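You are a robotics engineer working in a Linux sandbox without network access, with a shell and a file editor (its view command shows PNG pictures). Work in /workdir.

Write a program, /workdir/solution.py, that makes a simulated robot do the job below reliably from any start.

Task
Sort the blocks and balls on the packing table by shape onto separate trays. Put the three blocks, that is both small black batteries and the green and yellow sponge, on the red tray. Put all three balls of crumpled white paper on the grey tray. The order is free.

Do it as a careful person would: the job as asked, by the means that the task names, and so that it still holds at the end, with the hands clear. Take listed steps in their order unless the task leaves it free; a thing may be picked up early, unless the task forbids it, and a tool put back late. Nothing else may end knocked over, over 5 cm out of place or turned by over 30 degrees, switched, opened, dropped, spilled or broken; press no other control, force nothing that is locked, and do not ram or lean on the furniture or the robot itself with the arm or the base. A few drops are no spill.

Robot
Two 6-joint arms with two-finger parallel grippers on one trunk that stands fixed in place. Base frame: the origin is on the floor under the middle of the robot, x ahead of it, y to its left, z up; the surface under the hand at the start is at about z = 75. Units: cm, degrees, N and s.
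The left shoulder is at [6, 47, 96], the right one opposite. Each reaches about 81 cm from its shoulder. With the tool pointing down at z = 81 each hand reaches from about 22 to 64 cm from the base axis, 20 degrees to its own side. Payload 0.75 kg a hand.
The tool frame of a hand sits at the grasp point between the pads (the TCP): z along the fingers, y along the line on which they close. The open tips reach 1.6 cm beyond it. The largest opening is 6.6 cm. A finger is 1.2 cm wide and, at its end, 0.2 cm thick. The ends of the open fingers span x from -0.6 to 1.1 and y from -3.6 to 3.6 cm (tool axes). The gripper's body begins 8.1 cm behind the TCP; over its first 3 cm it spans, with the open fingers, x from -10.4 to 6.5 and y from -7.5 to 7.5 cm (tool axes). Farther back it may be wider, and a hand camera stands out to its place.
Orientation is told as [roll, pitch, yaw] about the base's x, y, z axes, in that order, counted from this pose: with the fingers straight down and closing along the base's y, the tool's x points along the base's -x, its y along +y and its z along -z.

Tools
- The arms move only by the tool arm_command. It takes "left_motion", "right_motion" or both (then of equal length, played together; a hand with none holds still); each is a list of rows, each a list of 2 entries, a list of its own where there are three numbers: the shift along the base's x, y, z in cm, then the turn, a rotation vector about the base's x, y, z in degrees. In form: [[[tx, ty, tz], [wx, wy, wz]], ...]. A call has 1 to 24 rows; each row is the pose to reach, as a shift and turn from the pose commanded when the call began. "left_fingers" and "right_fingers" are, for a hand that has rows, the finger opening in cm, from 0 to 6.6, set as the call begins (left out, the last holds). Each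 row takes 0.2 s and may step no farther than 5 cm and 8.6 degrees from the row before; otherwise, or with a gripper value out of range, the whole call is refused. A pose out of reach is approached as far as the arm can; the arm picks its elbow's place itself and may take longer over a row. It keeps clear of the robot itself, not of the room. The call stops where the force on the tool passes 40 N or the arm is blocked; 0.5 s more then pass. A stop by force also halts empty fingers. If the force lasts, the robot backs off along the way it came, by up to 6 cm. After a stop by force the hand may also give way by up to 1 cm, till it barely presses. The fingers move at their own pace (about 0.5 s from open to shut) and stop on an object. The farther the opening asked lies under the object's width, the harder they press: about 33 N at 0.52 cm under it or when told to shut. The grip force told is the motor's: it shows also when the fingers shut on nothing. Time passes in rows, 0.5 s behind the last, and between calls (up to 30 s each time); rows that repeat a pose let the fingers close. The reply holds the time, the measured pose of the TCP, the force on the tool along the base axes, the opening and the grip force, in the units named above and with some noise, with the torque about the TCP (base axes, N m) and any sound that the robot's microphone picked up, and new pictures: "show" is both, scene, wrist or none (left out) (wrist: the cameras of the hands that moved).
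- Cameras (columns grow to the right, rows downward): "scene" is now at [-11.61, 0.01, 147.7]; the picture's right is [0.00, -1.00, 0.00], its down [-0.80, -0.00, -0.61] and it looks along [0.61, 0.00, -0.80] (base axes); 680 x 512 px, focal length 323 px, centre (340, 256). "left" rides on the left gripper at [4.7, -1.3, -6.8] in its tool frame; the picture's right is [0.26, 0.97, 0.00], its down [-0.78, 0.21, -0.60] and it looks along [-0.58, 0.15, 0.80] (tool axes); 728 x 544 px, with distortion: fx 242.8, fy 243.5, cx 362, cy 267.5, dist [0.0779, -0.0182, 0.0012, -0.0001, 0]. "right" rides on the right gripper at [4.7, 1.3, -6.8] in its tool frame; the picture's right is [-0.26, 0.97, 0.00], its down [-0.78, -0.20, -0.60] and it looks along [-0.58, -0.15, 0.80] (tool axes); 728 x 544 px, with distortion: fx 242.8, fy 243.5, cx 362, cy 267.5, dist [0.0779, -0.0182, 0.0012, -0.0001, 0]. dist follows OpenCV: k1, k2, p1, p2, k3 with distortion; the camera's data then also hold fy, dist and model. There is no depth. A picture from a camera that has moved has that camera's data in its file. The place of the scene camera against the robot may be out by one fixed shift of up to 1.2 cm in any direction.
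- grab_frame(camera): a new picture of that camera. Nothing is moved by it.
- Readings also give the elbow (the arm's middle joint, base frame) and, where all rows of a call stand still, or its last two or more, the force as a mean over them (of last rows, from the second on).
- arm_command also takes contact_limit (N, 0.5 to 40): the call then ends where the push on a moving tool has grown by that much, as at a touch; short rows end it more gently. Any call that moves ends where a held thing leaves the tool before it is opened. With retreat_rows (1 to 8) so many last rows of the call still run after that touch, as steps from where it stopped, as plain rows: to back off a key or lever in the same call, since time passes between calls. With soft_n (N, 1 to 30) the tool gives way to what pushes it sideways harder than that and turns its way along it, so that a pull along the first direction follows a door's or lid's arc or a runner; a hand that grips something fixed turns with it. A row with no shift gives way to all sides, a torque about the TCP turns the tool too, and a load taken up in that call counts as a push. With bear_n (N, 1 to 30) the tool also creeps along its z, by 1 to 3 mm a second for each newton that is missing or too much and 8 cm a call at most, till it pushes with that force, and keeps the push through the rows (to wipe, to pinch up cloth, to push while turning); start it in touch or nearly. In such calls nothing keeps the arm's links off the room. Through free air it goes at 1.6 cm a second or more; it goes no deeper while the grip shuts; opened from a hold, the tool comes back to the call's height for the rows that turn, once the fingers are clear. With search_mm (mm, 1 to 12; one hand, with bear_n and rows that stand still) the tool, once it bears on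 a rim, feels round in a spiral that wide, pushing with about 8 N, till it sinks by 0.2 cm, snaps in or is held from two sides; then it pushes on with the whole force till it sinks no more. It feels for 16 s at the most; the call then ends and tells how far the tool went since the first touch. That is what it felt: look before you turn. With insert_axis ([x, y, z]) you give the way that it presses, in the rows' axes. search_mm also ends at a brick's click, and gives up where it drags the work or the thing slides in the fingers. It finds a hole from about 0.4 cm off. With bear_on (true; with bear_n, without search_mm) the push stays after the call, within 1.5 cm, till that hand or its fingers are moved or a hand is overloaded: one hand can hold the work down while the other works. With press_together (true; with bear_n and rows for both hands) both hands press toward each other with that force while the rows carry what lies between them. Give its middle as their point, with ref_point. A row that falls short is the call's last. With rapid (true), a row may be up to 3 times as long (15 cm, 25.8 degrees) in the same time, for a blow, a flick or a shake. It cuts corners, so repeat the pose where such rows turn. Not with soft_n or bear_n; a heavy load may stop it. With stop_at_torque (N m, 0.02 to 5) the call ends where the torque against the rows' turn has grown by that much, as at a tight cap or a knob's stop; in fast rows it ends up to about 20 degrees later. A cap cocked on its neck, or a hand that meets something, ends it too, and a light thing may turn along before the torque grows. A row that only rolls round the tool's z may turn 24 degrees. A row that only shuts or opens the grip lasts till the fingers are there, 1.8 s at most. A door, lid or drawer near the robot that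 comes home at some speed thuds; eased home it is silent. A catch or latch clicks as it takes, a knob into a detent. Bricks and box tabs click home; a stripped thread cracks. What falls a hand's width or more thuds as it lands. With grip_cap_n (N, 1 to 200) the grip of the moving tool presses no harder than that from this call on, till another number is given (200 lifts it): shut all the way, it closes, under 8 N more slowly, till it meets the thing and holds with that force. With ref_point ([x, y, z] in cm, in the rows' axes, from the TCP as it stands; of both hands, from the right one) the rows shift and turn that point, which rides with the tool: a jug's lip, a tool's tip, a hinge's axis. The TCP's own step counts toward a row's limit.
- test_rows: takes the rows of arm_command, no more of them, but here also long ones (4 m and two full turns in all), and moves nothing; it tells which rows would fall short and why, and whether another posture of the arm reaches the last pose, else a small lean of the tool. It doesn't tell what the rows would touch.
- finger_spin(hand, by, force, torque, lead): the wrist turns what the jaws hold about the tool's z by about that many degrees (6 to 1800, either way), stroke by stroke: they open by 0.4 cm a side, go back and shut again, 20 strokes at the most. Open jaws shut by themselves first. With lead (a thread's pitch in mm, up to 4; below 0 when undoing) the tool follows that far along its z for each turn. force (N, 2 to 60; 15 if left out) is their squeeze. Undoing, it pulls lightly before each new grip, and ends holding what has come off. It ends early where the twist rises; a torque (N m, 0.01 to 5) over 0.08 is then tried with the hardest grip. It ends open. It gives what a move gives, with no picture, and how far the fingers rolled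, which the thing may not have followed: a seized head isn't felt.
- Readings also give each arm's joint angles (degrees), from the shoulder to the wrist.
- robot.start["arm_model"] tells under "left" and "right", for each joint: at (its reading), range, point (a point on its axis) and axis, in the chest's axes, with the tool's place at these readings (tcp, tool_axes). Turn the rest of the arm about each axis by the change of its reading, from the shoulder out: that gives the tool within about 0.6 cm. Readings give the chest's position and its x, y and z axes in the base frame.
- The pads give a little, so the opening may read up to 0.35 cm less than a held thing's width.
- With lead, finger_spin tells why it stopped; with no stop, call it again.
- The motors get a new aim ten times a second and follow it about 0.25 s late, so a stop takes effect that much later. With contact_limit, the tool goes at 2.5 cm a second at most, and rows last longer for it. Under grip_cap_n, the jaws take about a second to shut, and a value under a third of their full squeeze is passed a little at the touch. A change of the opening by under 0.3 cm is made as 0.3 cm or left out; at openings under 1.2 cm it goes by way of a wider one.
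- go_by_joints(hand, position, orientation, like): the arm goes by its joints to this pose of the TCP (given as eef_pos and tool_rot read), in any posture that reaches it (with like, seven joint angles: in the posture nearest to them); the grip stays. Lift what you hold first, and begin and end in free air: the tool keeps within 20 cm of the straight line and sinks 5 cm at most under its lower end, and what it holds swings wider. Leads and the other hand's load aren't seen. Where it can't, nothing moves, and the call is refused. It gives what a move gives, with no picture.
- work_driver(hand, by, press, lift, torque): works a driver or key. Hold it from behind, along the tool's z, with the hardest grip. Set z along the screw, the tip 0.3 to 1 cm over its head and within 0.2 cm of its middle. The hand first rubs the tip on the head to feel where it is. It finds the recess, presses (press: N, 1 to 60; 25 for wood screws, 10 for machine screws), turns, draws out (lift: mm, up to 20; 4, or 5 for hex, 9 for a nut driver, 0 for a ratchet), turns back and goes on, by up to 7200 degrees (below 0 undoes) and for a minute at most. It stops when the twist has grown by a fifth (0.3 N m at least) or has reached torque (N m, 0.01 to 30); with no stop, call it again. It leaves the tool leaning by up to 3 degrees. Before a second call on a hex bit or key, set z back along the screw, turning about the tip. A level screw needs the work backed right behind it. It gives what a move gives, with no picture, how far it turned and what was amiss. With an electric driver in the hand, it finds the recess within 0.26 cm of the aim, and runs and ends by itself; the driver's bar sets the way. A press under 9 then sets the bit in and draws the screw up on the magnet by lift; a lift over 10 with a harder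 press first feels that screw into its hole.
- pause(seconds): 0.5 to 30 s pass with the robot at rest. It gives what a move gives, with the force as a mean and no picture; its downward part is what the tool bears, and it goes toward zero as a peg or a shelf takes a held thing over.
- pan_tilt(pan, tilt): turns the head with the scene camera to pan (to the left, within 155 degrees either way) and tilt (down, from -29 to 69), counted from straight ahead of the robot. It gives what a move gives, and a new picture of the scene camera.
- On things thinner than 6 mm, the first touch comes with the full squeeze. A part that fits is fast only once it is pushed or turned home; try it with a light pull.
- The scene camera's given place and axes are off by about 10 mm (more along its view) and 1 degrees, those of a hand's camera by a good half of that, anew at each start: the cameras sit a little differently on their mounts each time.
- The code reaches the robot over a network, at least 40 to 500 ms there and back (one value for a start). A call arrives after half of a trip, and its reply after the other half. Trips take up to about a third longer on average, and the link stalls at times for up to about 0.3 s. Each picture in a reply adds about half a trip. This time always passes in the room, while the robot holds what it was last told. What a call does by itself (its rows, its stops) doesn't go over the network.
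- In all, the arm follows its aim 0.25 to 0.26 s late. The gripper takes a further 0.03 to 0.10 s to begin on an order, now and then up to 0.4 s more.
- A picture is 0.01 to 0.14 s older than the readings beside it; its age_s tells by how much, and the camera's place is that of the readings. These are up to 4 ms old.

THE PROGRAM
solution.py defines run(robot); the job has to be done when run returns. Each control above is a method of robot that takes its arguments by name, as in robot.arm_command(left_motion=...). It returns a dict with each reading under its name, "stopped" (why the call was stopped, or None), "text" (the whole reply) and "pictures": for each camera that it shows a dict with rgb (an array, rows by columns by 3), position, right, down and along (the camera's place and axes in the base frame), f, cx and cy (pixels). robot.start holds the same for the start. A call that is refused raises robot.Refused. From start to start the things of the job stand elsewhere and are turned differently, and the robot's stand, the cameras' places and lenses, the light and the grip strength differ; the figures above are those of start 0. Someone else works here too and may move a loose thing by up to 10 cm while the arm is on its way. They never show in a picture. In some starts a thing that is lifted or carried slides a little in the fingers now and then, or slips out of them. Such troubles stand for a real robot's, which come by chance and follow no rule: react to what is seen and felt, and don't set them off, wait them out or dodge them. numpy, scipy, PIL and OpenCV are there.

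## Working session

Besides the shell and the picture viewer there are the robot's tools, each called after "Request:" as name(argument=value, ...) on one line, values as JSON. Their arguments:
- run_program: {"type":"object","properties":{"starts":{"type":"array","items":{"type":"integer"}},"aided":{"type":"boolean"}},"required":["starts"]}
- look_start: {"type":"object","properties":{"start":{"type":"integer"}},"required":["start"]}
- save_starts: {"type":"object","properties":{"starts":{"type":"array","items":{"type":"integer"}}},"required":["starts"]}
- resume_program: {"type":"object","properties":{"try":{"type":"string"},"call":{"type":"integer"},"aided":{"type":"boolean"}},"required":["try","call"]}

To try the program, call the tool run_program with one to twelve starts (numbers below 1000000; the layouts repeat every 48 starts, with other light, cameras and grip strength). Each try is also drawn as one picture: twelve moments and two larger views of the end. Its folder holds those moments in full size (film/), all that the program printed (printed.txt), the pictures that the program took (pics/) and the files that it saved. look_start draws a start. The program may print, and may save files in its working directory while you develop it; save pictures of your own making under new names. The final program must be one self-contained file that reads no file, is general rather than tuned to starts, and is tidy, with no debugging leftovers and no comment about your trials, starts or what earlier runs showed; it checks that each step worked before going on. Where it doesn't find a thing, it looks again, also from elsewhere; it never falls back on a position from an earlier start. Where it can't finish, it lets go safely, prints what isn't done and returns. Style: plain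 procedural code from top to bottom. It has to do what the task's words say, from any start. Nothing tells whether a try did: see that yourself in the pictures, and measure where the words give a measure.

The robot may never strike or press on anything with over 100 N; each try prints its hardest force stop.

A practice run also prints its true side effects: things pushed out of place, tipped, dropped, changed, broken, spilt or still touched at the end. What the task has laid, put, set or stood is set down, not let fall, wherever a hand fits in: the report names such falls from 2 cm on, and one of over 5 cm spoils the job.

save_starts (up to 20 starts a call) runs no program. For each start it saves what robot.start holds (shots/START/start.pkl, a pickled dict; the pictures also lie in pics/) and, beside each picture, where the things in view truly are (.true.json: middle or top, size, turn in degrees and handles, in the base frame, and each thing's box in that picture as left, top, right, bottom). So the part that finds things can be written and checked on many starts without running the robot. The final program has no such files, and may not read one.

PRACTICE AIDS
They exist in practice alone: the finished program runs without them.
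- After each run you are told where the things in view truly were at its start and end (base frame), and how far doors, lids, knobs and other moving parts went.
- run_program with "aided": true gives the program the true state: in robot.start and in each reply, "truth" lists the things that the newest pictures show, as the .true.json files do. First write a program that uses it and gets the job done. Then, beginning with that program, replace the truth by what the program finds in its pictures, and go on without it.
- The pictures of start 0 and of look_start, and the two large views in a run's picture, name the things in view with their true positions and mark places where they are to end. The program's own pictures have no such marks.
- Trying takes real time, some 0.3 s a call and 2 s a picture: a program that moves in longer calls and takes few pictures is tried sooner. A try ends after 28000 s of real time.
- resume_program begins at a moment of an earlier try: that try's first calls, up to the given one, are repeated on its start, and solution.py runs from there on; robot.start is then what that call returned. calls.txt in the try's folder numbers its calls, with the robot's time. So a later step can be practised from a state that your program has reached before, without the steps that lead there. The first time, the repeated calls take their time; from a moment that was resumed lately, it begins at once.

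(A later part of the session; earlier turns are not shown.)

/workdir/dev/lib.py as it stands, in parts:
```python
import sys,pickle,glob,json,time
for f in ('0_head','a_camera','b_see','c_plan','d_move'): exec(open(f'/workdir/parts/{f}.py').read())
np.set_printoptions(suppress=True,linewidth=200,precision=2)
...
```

```bash
cd /workdir; sed -i "s/for f in ('0_head','a_camera','b_see','c_plan','d_move')/for f in ('0_head','d_move','a_camera','b_see','c_plan')/" dev/lib.py; python3 dev/e1.py 007_start2 008_start4 008_start5 008_start6
```

```text
007_start2 5 red [0.83 2.82] 1.1 grey [0.39 3.12] -0.6 things-trays [ 0.29 -1.36] [0.41 0.27] 1.1s
    5 battery[ 25.5 -15.3] e[ 0.81 -1.43] y2 battery[32.6  9. ] e[-0.13 -1.51] y2 long ball[30.5 19.3] e[-0.11 -1.54] y-0 ball[25.2 -2.9] e[ 0.46 -1.62] y0 EXTRA ball[47.06 44.79] EXTRA ball[46.79 48.91]
    20 battery[ 25.5 -15.3] e[ 0.81 -1.41] y3 long ball[30.5 19.3] e[-0.13 -1.56] y-0 ball[25.2 -2.9] e[ 0.47 -1.63] y0 EXTRA ball[47.07 44.76] EXTRA ball[46.81 48.61]
    56 battery[ 25.5 -15.3] e[ 0.84 -1.41] y3 battery[32.6  9. ] e[-0.16 -1.5 ] y3 long ball[30.5 19.3] e[-0.1  -1.54] y-1 EXTRA ball[47.07 44.83] EXTRA ball[46.6  48.97]
    86 battery[ 25.5 -15.3] e[ 0.83 -1.41] y3 long ball[30.5 19.3] e[-0.14 -1.55] y0 ball[51.1 20.6]->long ball ball[51.1 20.6] e[ 1.56 -0.88] y0 EXTRA ball[47.06 44.76] EXTRA ball[46.81 48.65]
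    115 battery[ 25.5 -15.3] e[ 0.86 -1.4 ] y3 MISS long ball[54.6, 12.2, 77.4] MISS ball[51.1, 20.6, 77.7] EXTRA ball[47.06 44.83] EXTRA ball[46.75 48.75] EXTRA battery[48.47 12.51]
    143 battery[ 25.5 -15.3] e[ 0.85 -1.42] y3 sponge[50.7 -1.2]->ball sponge[50.7 -1.2] e[ 0.56 -1.73] y-1 MISS long ball[54.6, 12.2, 77.4] MISS ball[51.1, 20.6, 77.7] EXTRA ball[46.8  44.66] EXTRA ball[46.83 48.92] EXTRA battery[48.56 12.53]
    172 battery[ 25.5 -15.3] e[ 0.8  -1.43] y3 sponge[50.7 -1.2]->ball sponge[50.7 -1.2] e[ 0.79 -1.71] y3 MISS long ball[54.6, 12.2, 77.4] MISS ball[51.1, 20.6, 77.7] EXTRA ball[47.08 44.88] EXTRA battery[46.45 47.59] EXTRA battery[48.53 12.47]
    200 sponge[50.7 -1.2]->ball sponge[50.7 -1.2] e[ 0.43 -1.79] y10 MISS long ball[54.6, 12.2, 77.4] MISS ball[51.1, 20.6, 77.7] EXTRA ball[47.06 44.89] EXTRA ball[46.76 48.78] EXTRA battery[48.37 12.45]
008_start4 4 red [-2.35  2.2 ] -1.0 grey [-2.15  2.3 ] -1.9 things-trays [ 1.75 -0.28] [0.22 0.48] 0.6s
    4 battery[ 33.8 -16.2] e[ 1.76 -0.04] y3 battery[40.9  8.3] e[ 1.44 -0.46] y-6 sponge[ 39.7 -31.2] e[1.49 0.62] y-1 long ball[46.5 24.8] e[ 1.85 -0.71] y-4 ball[28.8  3.3] e[ 1.94 -0.26] y0 ball[43.5 46.2] e[ 2.05 -0.82] y0
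    19 battery[ 33.8 -16.2] e[1.75 0.04] y2 sponge[ 39.7 -31.2] e[1.48 0.6 ] y-0 long ball[46.5 24.8] e[ 1.85 -0.7 ] y-6 ball[28.8  3.3] e[ 1.97 -0.27] y0 ball[43.5 46.2] e[ 2.03 -0.82] y0
    54 battery[ 33.8 -16.2] e[ 1.79 -0.03] y-0 battery[40.9  8.3] e[ 1.46 -0.4 ] y-3 sponge[ 39.7 -31.2] e[1.51 0.55] y-0 long ball[46.5 24.8] e[ 1.85 -0.72] y-4 ball[57.9 26.2] e[ 1.86 -0.53] y0 ball[43.5 46.2] e[ 2.03 -0.92] y0
    92 battery[ 33.8 -16.2] e[ 1.75 -0.08] y1 battery[40.9  8.3] e[ 1.46 -0.44] y-4 sponge[ 39.7 -31.2] e[1.43 0.58] y-1 long ball[46.5 24.8] e[ 1.81 -0.71] y-4 ball[57.9 26.2] e[ 2.36 -0.59] y0 MISS ball[65.5, 22.1, 77.7] EXTRA long ball[65.62 27.02] EXTRA battery[60.33 17.97]
    139 battery[ 33.8 -16.2] e[ 1.67 -0.27] y1 long ball[46.5 24.8] e[ 1.75 -0.93] y-4 MISS ball[57.9, 26.2, 77.7] MISS ball[65.5, 22.1, 77.7] EXTRA battery[60.99 18.08]
    171 long ball[46.5 24.8] e[ 1.77 -0.94] y-5 MISS ball[57.9, 26.2, 77.7] MISS ball[65.5, 22.1, 77.7] EXTRA battery[65.5  20.91] EXTRA battery[60.7  17.92]
    214 MISS long ball[56.8, 18.7, 77.4] MISS ball[57.8, 26.9, 77.7] ball[65.3 22.6]->long ball ball[65.3 22.6] e[1.97 1.87] y0
    248 MISS battery[54.5, -6.6, 76.9] MISS sponge[54.9, -6.3, 81.7] MISS long ball[56.8, 18.7, 77.4] MISS ball[57.8, 26.9, 77.7] ball[65.3 22.6] e[ 1.76 -0.44] y0
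008_start5 4 red [-2.66 -0.79] -1.1 grey [-1.53 -1.15] -3.5 things-trays [1.28 0.2 ] [0.48 0.65] 0.9s
    4 battery[27.6  5.6] e[ 1.57 -0.02] y-0 long ball[23.9 20. ] e[ 1.54 -0.18] y6 ball[40.3 25.8] e[ 1.81 -0.68] y0
    19 battery[27.6  5.6] e[ 1.54 -0.11] y-0 long ball[23.9 20. ] e[ 1.52 -0.23] y7 ball[40.3 25.8] e[ 1.77 -0.72] y0
    62 battery[ 28.1 -17.7] e[1.37 0.65] y-0 battery[27.6  5.6] e[ 1.6  -0.05] y-1 long ball[23.9 20. ] e[ 1.55 -0.21] y7 EXTRA battery[46.8   8.49]
    111 ball[62.  20.8]->long ball ball[62.  20.8] e[ 2.01 -0.15] y0 ball[53.6 11.2] e[ 1.36 -0.75] y0 EXTRA battery[46.08  9.08]
    155 ball[62.  20.8]->long ball ball[62.  20.8] e[ 1.98 -0.16] y0 EXTRA battery[46.13  9.2 ]
    200 ball[62.  20.8]->long ball ball[62.  20.8] e[ 2.02 -0.2 ] y0 ball[53.6 11.2] e[ 1.28 -0.83] y0 EXTRA battery[46.07  9.24]
    249 MISS sponge[64.4, -7.0, 78.7] long ball[23.9 20. ] e[ 1.51 -0.16] y6 ball[62.  20.8]->long ball ball[62.  20.8] e[ 1.97 -0.27] y0 ball[53.6 11.2] e[ 1.36 -0.78] y0 EXTRA battery[46.1   9.16]
    281 MISS sponge[64.4, -7.0, 78.7] long ball[23.9 20. ] e[ 1.49 -0.15] y6 ball[62.  20.8]->long ball ball[62.  20.8] e[ 2.05 -0.1 ] y0 ball[53.6 11.2] e[ 1.36 -0.78] y0 EXTRA battery[46.08  9.13]
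    293 MISS sponge[64.4, -7.0, 78.7] ball[62.  20.8]->long ball ball[62.  20.8] e[ 2.01 -0.14] y0 ball[53.6 11.2] e[ 1.38 -0.78] y0 EXTRA battery[46.09  9.12]
    306 MISS sponge[64.4, -7.0, 78.7] ball[62.  20.8]->long ball ball[62.  20.8] e[ 1.99 -0.14] y0 ball[53.6 11.2] e[ 1.32 -0.8 ] y0 EXTRA battery[46.1   9.14]
    339 MISS sponge[64.4, -7.0, 78.7] ball[62.  20.8]->long ball ball[62.  20.8] e[1.86 1.88] y0 ball[53.6 11.2] e[ 1.34 -0.81] y0 EXTRA battery[46.17  9.23]
008_start6 4 red [-0.61 -1.84] -1.4 grey [-0.42 -1.47] -3.1 things-trays [-0.11 -0.25] [0.21 0.22] 0.9s
    218 MISS battery[63.1, -8.7, 76.9] MISS sponge[63.7, -9.2, 81.7]
    236 MISS battery[63.1, -8.7, 76.9] MISS sponge[63.7, -9.2, 81.7] EXTRA sponge[ 68.49 -11.97]
    253 MISS battery[63.1, -8.7, 76.9] MISS sponge[63.7, -9.2, 81.7] EXTRA sponge[ 68.51 -11.89]
    270 MISS battery[63.1, -8.7, 76.9] MISS sponge[63.7, -9.2, 81.7]
    314 MISS battery[63.1, -8.7, 76.9] MISS sponge[63.7, -9.2, 81.7]
```

```bash
cd /workdir; ls; ls parts dev old1; cat parts/0_head.py parts/a_camera.py
```

```text
__pycache__
dev
old1
parts
pics
runs
shots
solution.py
start0
dev:
base.py
build.sh
cam.py
e1.py
e2.py
e3.py
e4.py
e5.py
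e6.py
e7.py
e8.py
e9.py
g.png
grid.py
h.png
lib.py
m0.png
m1.png
map.py
mont.py
nom.pkl
pics.py
rows.pkl
sol.py
t1.py
t2.py
t3.py
t4.py
tab.py
v1.py
v2.py
wrap.py

old1:
0_head.py
a_camera.py
b_see.py
c_plan.py
d_move.py

parts:
0_head.py
a_camera.py
b_see.py
c_plan.py
d_move.py
"""Sort the blocks onto the red tray and the paper balls onto the grey tray.

Each round looks at the table with the scene camera, plans one transfer, homes in on
the thing with the hand's camera, and sets it down by feel. Units: cm, degrees, N.
"""
import itertools

import cv2
import numpy as np
from scipy import ndimage
from scipy.optimize import least_squares, minimize
from scipy.spatial.transform import Rotation

# The work. "round" is the radius of a thing's corners, "grip" the force to hold it with.
TABLE = 75.0
TRAYS = {"red": {"size": (34.0, 22.0), "top": 80.0},
         "grey": {"size": (24.0, 20.0), "top": 78.0}}
TRAY_FLOOR = 0.35
KINDS = {"sponge": {"size": (9.0, 6.0), "top": 78.2, "round": 0.5, "tray": "red", "count": 1, "grip": 8},
         "battery": {"size": (7.0, 4.0), "top": 78.0, "round": 0.0, "tray": "red", "count": 2, "grip": 20},
         "long ball": {"size": (9.0, 5.0), "top": 79.0, "round": 2.3, "tray": "grey", "count": 1, "grip": 10},
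         "ball": {"size": (5.5, 5.2), "top": 79.5, "round": 2.5, "tray": "grey", "count": 2, "grip": 10}}

# The robot. Points of the hand are in tool axes, those of a finger from its inner face.
HANDS = {"left": 1, "right": -1}
SHOULDER = np.array([6.0, 47.0, 96.0])
ARM_LENGTH, REACH, EASY_REACH, WRIST = 60.6, 59.0, 56.3, 20.0
DECK_EDGE, DECK_TOP = 18.0, 83.5
OPEN = 6.6
UP = np.array([0.0, 0.0, 1.0])
DOWN = np.diag([-1.0, 1.0, -1.0])
FINGER_EDGES = (((1.3, 1.29, -0.9), (0.8, 0.19, 1.6), 14),
                ((0.8, 0.0, 1.6), (-0.19, 0.0, 1.6), 5),
                ((-0.19, 0.0, 1.6), (-1.28, 0.3, -1.4), 14))
FINGER = np.array([(0.3, 0.2, 1.6), (-1.0, 1.0, -0.5), (1.3, 1.1, -0.5), (-1.7, 1.6, -2.5),
                   (2.0, 1.8, -2.5), (-2.4, 2.0, -4.5), (3.2, 2.2, -4.5)])
BODY = np.array([(x, y, -6.8) for x in (-2.5, 2.5) for y in (-7.5, 7.5)]
                + [(x, y, z) for x, z in ((5.0, -6.7), (6.5, -7.7), (-10.4, -8.1), (-7.0, -8.1))
                   for y in (-2.0, 2.0)] + [(4.0, 0.0, -9.5)])

# The moves.
GRIP_HEIGHT = 77.5
CARRY_HEIGHT = 86.0
LOOK_BACK = 11.0
LEANS = np.arange(-10.0, 36.1, 2.0)
RELAY_COST = 3.0
TOO_COSTLY = 60.0
ROUNDS = 24


# ---------------------------------------------------------------- cameras

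def camera_of(picture, mount=np.zeros(6)):
    """A picture with its lens and pose. mount corrects the pose: a shift in cm
    and a turn in degrees, both along the camera's own axes."""
    axes = np.array([picture["right"], picture["down"], picture["along"]], float)
    fx, fy = picture["f"], picture.get("fy", picture["f"])
    return {"rgb": picture["rgb"],
            "lens": np.array([[fx, 0, picture["cx"]], [0, fy, picture["cy"]], [0, 0, 1.0]]),
            "dist": np.array(picture.get("dist", np.zeros(5)), float),
            "at": np.array(picture["position"], float) + mount[:3] @ axes,
            "axes": Rotation.from_rotvec(mount[3:], degrees=True).as_matrix() @ axes}


def project(cam, points):
    """Pixels of points (..., 3); far outside the picture for those out of view."""
    local = (np.asarray(points, float) - cam["at"]) @ cam["axes"].T
    depth = np.maximum(local[..., 2], 1e-3)
    x, y = local[..., 0] / depth, local[..., 1] / depth
    r2 = x * x + y * y
    k1, k2, p1, p2 = cam["dist"][:4]
    gain = 1 + k1 * r2 + k2 * r2 * r2
    bent = np.stack([x * gain + 2 * p1 * x * y + p2 * (r2 + 2 * x * x),
                     y * gain + 2 * p2 * x * y + p1 * (r2 + 2 * y * y)], -1)
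    pixels = bent * np.diag(cam["lens"])[:2] + cam["lens"][:2, 2]
    return np.where((r2 < 3.4)[..., None], pixels, -1000.0)


def sample(image, pixels):
    return ndimage.map_coordinates(image, [pixels[..., 1], pixels[..., 0]], order=1, mode="nearest")


def find_edges(image, pixels, normals, reach):
    """The steepest rise of the image along each normal, and how much it rises there."""
    steps = np.arange(-reach - 1, reach + 1.01, 0.25)
    profile = sample(image, pixels[:, None] + normals[:, None] * steps[:, None])
    rise = profile[:, 8:] - profile[:, :-8]
    return pixels + normals * steps[4:-4][rise.argmax(1)][:, None], rise.max(1)


def finger_outline(cam, tcp, axes, opening=OPEN):
    """Pixels and outward normals along the outline of the fingers' ends."""
    pixels, normals = [], []
    for side in (1, -1):
        for start, end, count in FINGER_EDGES:
            line = np.linspace(start, end, count + 2)[1:-1] + [0, opening / 2, 0]
            seen = project(cam, tcp + (line * [1, side, 1]) @ axes.T)
            along = np.gradient(seen, axis=0)
            along /= np.linalg.norm(along, axis=1, keepdims=True) + 1e-9
            pixels.append(seen)
            normals.append(-side * np.c_[along[:, 1], -along[:, 0]])
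    return np.vstack(pixels), np.vstack(normals)


def fit_mount(picture, tcp, axes, brightness):
    """How a hand's camera really sits on the hand, from the dark fingers in its pictures.
    Returns the correction and the share of the outline that agrees with it."""
    def outline(mount):
        return finger_outline(camera_of(picture, mount), tcp, axes)

    def contrast(mount):
        pixels, normals = outline(mount)
        step = sample(brightness, pixels + 5 * normals) - sample(brightness, pixels - 5 * normals)
        return np.clip(step, -1, 0.6).sum()

    across = np.arange(-1.8, 1.81, 0.15)
    mount = max((np.array([x, y, z, 0, 0, 0]) for x in across for y in across
                 for z in (-1.2, -0.6, 0, 0.6, 1.2)), key=contrast)
    for reach in (10, 6, 3):
        pixels, normals = outline(mount)
        edges, _ = find_edges(brightness, pixels, normals, reach)
        fit = least_squares(lambda m: np.r_[((outline(m)[0] - edges) * normals).sum(1), m],
                            mount, loss="cauchy", f_scale=0.8)
        mount = fit.x
    return mount, np.mean(np.abs(fit.fun[:-6]) < 1.0)

def finger_mask(cam, tcp, axes, opening):
    """The pixels that the fingers, and the hand behind them, may cover."""
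    height, width = cam["rgb"].shape[:2]
    mask = np.zeros((height, width), np.uint8)
    outlines = sorted(np.split(finger_outline(cam, tcp, axes, opening)[0], 2), key=lambda line: line[:, 0].mean())
    for outline, side in zip(outlines, (0, width)):
        foot = outline[-1] + 4 * (outline[-1] - outline[-8])
        polygon = np.vstack([outline, foot, (side, height + 200), (side, outline[0, 1] - 25)])
        cv2.fillPoly(mask, [polygon.round().astype(np.int32)], 1)
    return morph(mask, cv2.MORPH_DILATE, disc(3))
```

```bash
cd /workdir; cat parts/b_see.py
```

```text
# ---------------------------------------------------------------- seeing

def heading(yaw):
    """Unit vectors along and across a yaw (or an array of them)."""
    cos, sin = np.cos(np.radians(yaw)), np.sin(np.radians(yaw))
    return np.stack([cos, sin], -1), np.stack([-sin, cos], -1)


def box_distance(points, middle, yaw, size):
    """Signed distance of points (..., 2) from a rectangle."""
    along, across = heading(yaw)
    offset = points - middle
    out = np.stack([np.abs((offset * along).sum(-1)) - size[0] / 2,
                    np.abs((offset * across).sum(-1)) - size[1] / 2], -1)
    return np.linalg.norm(np.maximum(out, 0), axis=-1) + np.minimum(out.max(-1), 0)


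def box_corners(middle, yaw, size, heights):
    along, across = heading(yaw)
    return np.array([[*(middle + i * size[0] / 2 * along + j * size[1] / 2 * across), z]
                     for i in (-1, 1) for j in (-1, 1) for z in heights])


def grid(x0, x1, y0, y1, cell):
    return np.stack(np.meshgrid(np.arange(x0, x1, cell), np.arange(y0, y1, cell), indexing="ij"), -1)


def at_height(xy, z):
    return np.concatenate([xy, np.full(np.shape(xy)[:-1] + (1,), z)], -1)


def disc(radius):
    return cv2.getStructuringElement(cv2.MORPH_ELLIPSE, (2 * int(round(radius)) + 1,) * 2)


def morph(mask, operation, kernel):
    return cv2.morphologyEx(mask.astype(np.uint8), operation, kernel) > 0


def top_view(cam, image, cells, z):
    """The image as it falls on the cells at height z; zero where they are out of view."""
    pixels = project(cam, at_height(cells, z)).astype(np.float32)
    return cv2.remap(image.astype(np.float32), pixels, None, cv2.INTER_LINEAR)


def add_colours(cam, blur, clear=None):
    """Adds to a camera its clear pixels and three log-colour planes, counted from the wood of
    the table so that light and colour cast drop out: warm (red against blue), green and light."""
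    rgb = cv2.GaussianBlur(cam["rgb"].astype(np.float32), (0, 0), blur) + 0.7
    red, green, blue = np.log(rgb).transpose(2, 0, 1)
    colours = np.dstack([red - blue, green - (red + blue) / 2, np.log(rgb.mean(2))])
    cam["clear"] = np.ones(red.shape, bool) if clear is None else clear
    table = grid(22, 62, -55, 45, 0.5)
    seen = top_view(cam, colours, table, TABLE)[top_view(cam, cam["clear"], table, TABLE) > 0.99]
    wood = seen[(seen[:, 0] > 0.25) & (np.abs(seen[:, 1] - 0.1) < 0.14)]
    cam["colours"] = colours - (np.median(wood, 0) if len(wood) > 30 else [0.56, 0.11, 4.4])
    return cam


def cell_size(cells):
    return cells[1, 0, 0] - cells[0, 0, 0]


def on_level(cam, points, level):
    """Where the camera's rays through the points meet a level."""
    return cam["at"][:2] + (points[:, :2] - cam["at"][:2]) * (cam["at"][2] - level) / (cam["at"][2] - points[:, 2:])


def cover(cam, cells, level, points):
    """How far each cell of a top view lies within the outline of a convex body, from 0 to 1."""
    corners = (on_level(cam, points, level) - cells[0, 0])[:, ::-1] / cell_size(cells)
    hull = cv2.convexHull(np.clip(corners * 16, -1e6, 1e6).astype(np.int32))
    return cv2.fillConvexPoly(np.zeros(cells.shape[:2], np.uint8), hull, 255, cv2.LINE_AA, 4) / np.float32(255)


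def body_of(thing, at, yaw):
    """Points of a tray's or thing's body, and of the part of it that surely shows its colour:
    glossy walls mirror what lies around them."""
    if thing.get("round", 0) < 2:
        return (box_corners(at, yaw, thing["size"], z) for z in ([TABLE, thing["top"]], [thing["top"]]))
    turn, rise = np.meshgrid(np.radians(np.arange(0, 360, 20)), np.radians([-25, 0, 25, 50, 75]))
    ring = np.c_[(np.cos(turn) * np.cos(rise)).ravel(), (np.sin(turn) * np.cos(rise)).ravel()]
    points = np.c_[at + (ring * thing["size"] / 2) @ np.array(heading(yaw)),
                   TABLE + (thing["top"] - TABLE) * (1 + np.sin(rise).ravel()) / 2]
    return points, points


def fit_body(cam, cells, level, thing, own, ground, stiffness=0.0):
    """Shifts and turns a tray or thing until it covers the cells of its own colour and none of the
    ground. Cells that are neither may hide it. Returns it with the areas that speak for and against."""
    cell, lever = cell_size(cells), np.radians(thing["size"][0] / 2)
    own, ground = (cv2.GaussianBlur(mask.astype(np.float32), (0, 0), 0.3 / cell) * cell ** 2 for mask in (own, ground))

    def areas(change):
        body, face = body_of(thing, thing["at"] + change[:2], thing["yaw"] + change[2] / lever)
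        return np.vdot(own, cover(cam, cells, level, body)), np.vdot(ground, cover(cam, cells, level, face))

    def misfit(change):
        covered, clash = areas(change)
        return clash - covered + stiffness * np.linalg.norm(change)

    change = np.zeros(3)
    for reach in (2.0, -0.6):
        simplex = change + reach * np.vstack([np.zeros(3), np.eye(3)])
        change = minimize(misfit, change, method="Nelder-Mead",
                          options={"initial_simplex": simplex, "xatol": 0.02, "fatol": 0.02}).x
    covered, clash = areas(change)
    return {**thing, "at": thing["at"] + change[:2], "yaw": thing["yaw"] + change[2] / lever,
            "covered": covered, "clash": clash + own.sum() - covered}


def tray_colour(colours, name):
    warm, green, light = np.moveaxis(colours, -1, 0)
    if name == "red":
        return (green < -0.23) & (warm > -0.1) & (light > -2.5)
    return (warm < -0.42) & (warm > -0.8) & (np.abs(green + 0.08) < 0.08) & (light > -0.9)


def wood_colour(colours):
    warm, green, light = np.moveaxis(colours, -1, 0)
    return (warm > -0.22) & (np.abs(green) < 0.12) & (light > -1.2)


def fit_tray(cam, tray, near, radius):
    """Fits a tray to what a camera shows of it, mainly within a radius of a place."""
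    (x, y), level = tray["at"], tray["top"]
    cells = grid(x - 28, x + 26, y - 22, y + 22, 0.2)
    colours = top_view(cam, cam["colours"], cells, level)
    weight = (top_view(cam, cam["clear"], cells, level) > 0.99) / (1 + (np.linalg.norm(cells - near, axis=-1) / radius) ** 4)
    own, ground = tray_colour(colours, tray["name"]), wood_colour(colours)
    if tray["name"] == "grey":
        own &= morph(own, cv2.MORPH_OPEN, disc(2))
        ground |= tray_colour(colours, "red") & (box_distance(cells, tray["at"], tray["yaw"], tray["size"]) > -3)
    return fit_body(cam, cells, level, tray, own * weight, ground * weight, 0.3)


def find_tray(cam, name):
    """The patch of a tray's colour and size that stands out best from what lies around it."""
    cell = 0.5
    cells = grid(15, 105, -65, 65, cell)
    mask = tray_colour(top_view(cam, cam["colours"], cells, TRAYS[name]["top"]), name)
    size = np.array(TRAYS[name]["size"]) / cell
    inside = ndimage.uniform_filter(mask.astype(float), size.astype(int))
    around = ndimage.uniform_filter(mask.astype(float), (size + 8).astype(int))
    score = inside * size.prod() * 2.5 - around * (size + 8).prod() * 1.5
    best = np.unravel_index(score.argmax(), score.shape)
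    if inside[best] < 0.5:
        return None
    tray = {"name": name, "at": cells[best], "yaw": 0.0, **TRAYS[name]}
    return fit_tray(cam, tray, tray["at"] - [tray["size"][0] / 2, 0], 25.0)


def separate(mask, cell):
    """The blobs of a mask, with those that touch at a waist taken apart."""
    labels, count = ndimage.label(mask)
    for label in range(1, count + 1):
        blob = labels == label
        if blob.sum() * cell ** 2 < 6:
            continue
        depth = ndimage.distance_transform_edt(blob) * cell
        for waist in (0.8, 1.1, 1.4, 1.7, 2.0, 2.3):
            cores, number = ndimage.label(depth > waist)
            deep = [i for i in range(1, number + 1) if depth[cores == i].max() > max(waist + 0.3, 1.5)]
            if len(deep) > 1:
                nearest = np.argmin([ndimage.distance_transform_edt(cores != i) for i in deep], 0)
                yield from (blob & (nearest == i) for i in range(len(deep)))
                break
        else:
            yield blob


def measure(points):
    """Middle, yaw, length and width of a set of points, taken across its narrowest way."""
    hull = cv2.convexHull(points.astype(np.float32))[:, 0].astype(float)
    yaws = np.arange(-90, 90, 0.5)
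    yaw = yaws[np.ptp(hull @ heading(yaws)[1].T, axis=0).argmin()]
    axes = np.array(heading(yaw))
    local = hull @ axes.T
    return (local.max(0) + local.min(0)) / 2 @ axes, yaw, *np.ptp(local, axis=0)


def identify(cam, cells, level, blob, colours, ground, spongy):
    """The thing that a blob of the top view shows, or None if it has the size of none."""
    cell = cell_size(cells)
    middle, yaw, length, width = measure(cells[blob])
    area = blob.sum() * cell ** 2
    if not (20 if spongy else 9) < area < 95 or length > 13 or width > 10:
        return None
    crop = tuple(slice(max(int(i.min() - 4 / cell), 0), int(i.max() + 4 / cell)) for i in np.nonzero(blob))
    cells, blob, colours, ground = cells[crop], blob[crop], colours[crop], ground[crop]
    fits = {kind: fit_body(cam, cells, level, {"kind": kind, "at": middle, "yaw": yaw, **KINDS[kind]}, blob, ground, 0.1)
            for kind in (["sponge"] if spongy else ["battery", "long ball", "ball"])}
    if spongy:
        return fits["sponge"]
    paper = min(fits["long ball"], fits["ball"], key=lambda fit: fit["clash"])
    core = morph(blob, cv2.MORPH_ERODE, disc(0.4 / cell))
    fringe = morph(blob, cv2.MORPH_DILATE, disc(1.0 / cell))
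    around = morph(blob, cv2.MORPH_DILATE, disc(3.0 / cell)) & ~fringe & ground
    light = colours[..., 2] - (np.median(colours[around, 2]) if around.any() else 0)
    feat = [np.median(colours[core, 0]), np.median(colours[core, 1]), *np.percentile(light[core], [10, 50, 90]), np.percentile(light[fringe & (blob | ground)], 8),
            area / (length + cell) / (width + cell), fits["battery"]["clash"], fits["long ball"]["clash"], fits["ball"]["clash"], area]
    boxy = (-0.54 - feat[0]) / 0.03 + (feat[6] - 0.81) / 0.05
    return {**(fits["battery"] if boxy > 0 else paper), "feat": feat, "fits": fits, "boxy": boxy}


def find_things(cam, cells, trays):
    """The things that a camera shows within the cells."""
    cell, level = cell_size(cells), 78.0
    colours = top_view(cam, cam["colours"], cells, level)
    warm, green, light = np.moveaxis(colours, -1, 0)
    deck = box_corners(np.array([DECK_EDGE - 15, cam["at"][1]]), 0.0, (30, 200), [TABLE, DECK_TOP])
    clear = (top_view(cam, cam["clear"], cells, level) > 0.99) & (cover(cam, cells, level, deck) == 0)
    spongy = clear & (green > 0.17) & (light > -1.6)
    plain = clear & (warm < -0.25) & ~spongy
    # What is plain and wider than any thing is furniture, such as the grey tray. Things on it are brighter.
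    furniture = ndimage.distance_transform_edt(ndimage.binary_fill_holes(plain)) * cell > 4.3
    furniture = plain & (ndimage.distance_transform_edt(~furniture) * cell < 5.3) & furniture.any()
    bright = light - ndimage.grey_opening(light, (int(8 / cell),) * 2) > 0.3
    plain &= ~furniture | bright
    things = []
    for mask in (spongy, plain):
        solid = ndimage.binary_fill_holes(morph(mask, cv2.MORPH_CLOSE, disc(0.25 / cell)))
        for blob in separate(morph(solid, cv2.MORPH_OPEN, disc(0.7 / cell)), cell):
            if in_work_area(cells[blob].mean(0), trays):
                things.append(identify(cam, cells, level, blob, colours, clear & ~solid, mask is spongy))
    return [thing for thing in things if thing]


def tray_under(xy, trays):
    """The name of the tray that a place lies in, or None."""
    return next((name for name, tray in trays.items()
                 if box_distance(xy, tray["at"], tray["yaw"], tray["size"]) < -1.5), None)


def in_work_area(xy, trays):
    """Whether a place is in a tray or on the free table before the trays and the stock beside them."""
    fronts = [tray["at"][0] - tray["size"][0] / 2 for tray in trays.values()]
    front = fronts[1] if xy[1] > trays["grey"]["at"][1] - 10 else max(fronts)
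    return (DECK_EDGE < xy[0] < front + 0.5 and abs(xy[1]) < 58) or tray_under(xy, trays) is not None


def find_overhangs(cam, tray):
    """Boxes round whatever reaches over the tray's rim from outside."""
    cell, z = 0.4, tray["top"] + 0.8
    x, y = tray["at"]
    cells = grid(x - 24, x + 24, y - 22, y + 22, cell)
    warm, green, light = np.moveaxis(top_view(cam, cam["colours"], cells, z), -1, 0)
    depth = -box_distance(cells, tray["at"], tray["yaw"], tray["size"])
    pale = (warm < -0.2) & (light > 0.3) & ~tray_colour(np.dstack([warm, green, light]), "grey")
    labels, count = ndimage.label(morph(pale & (depth > -4), cv2.MORPH_OPEN, disc(1)))
    boxes = []
    for blob in (labels == i for i in range(1, count + 1)):
        if depth[blob].max() > 0 and depth[blob].min() < -3 and blob.sum() * cell ** 2 > 40:
            middle, yaw, length, width = measure(cells[blob])
            boxes.append((middle, yaw, (length, width), z + 0.2))
    return boxes
```

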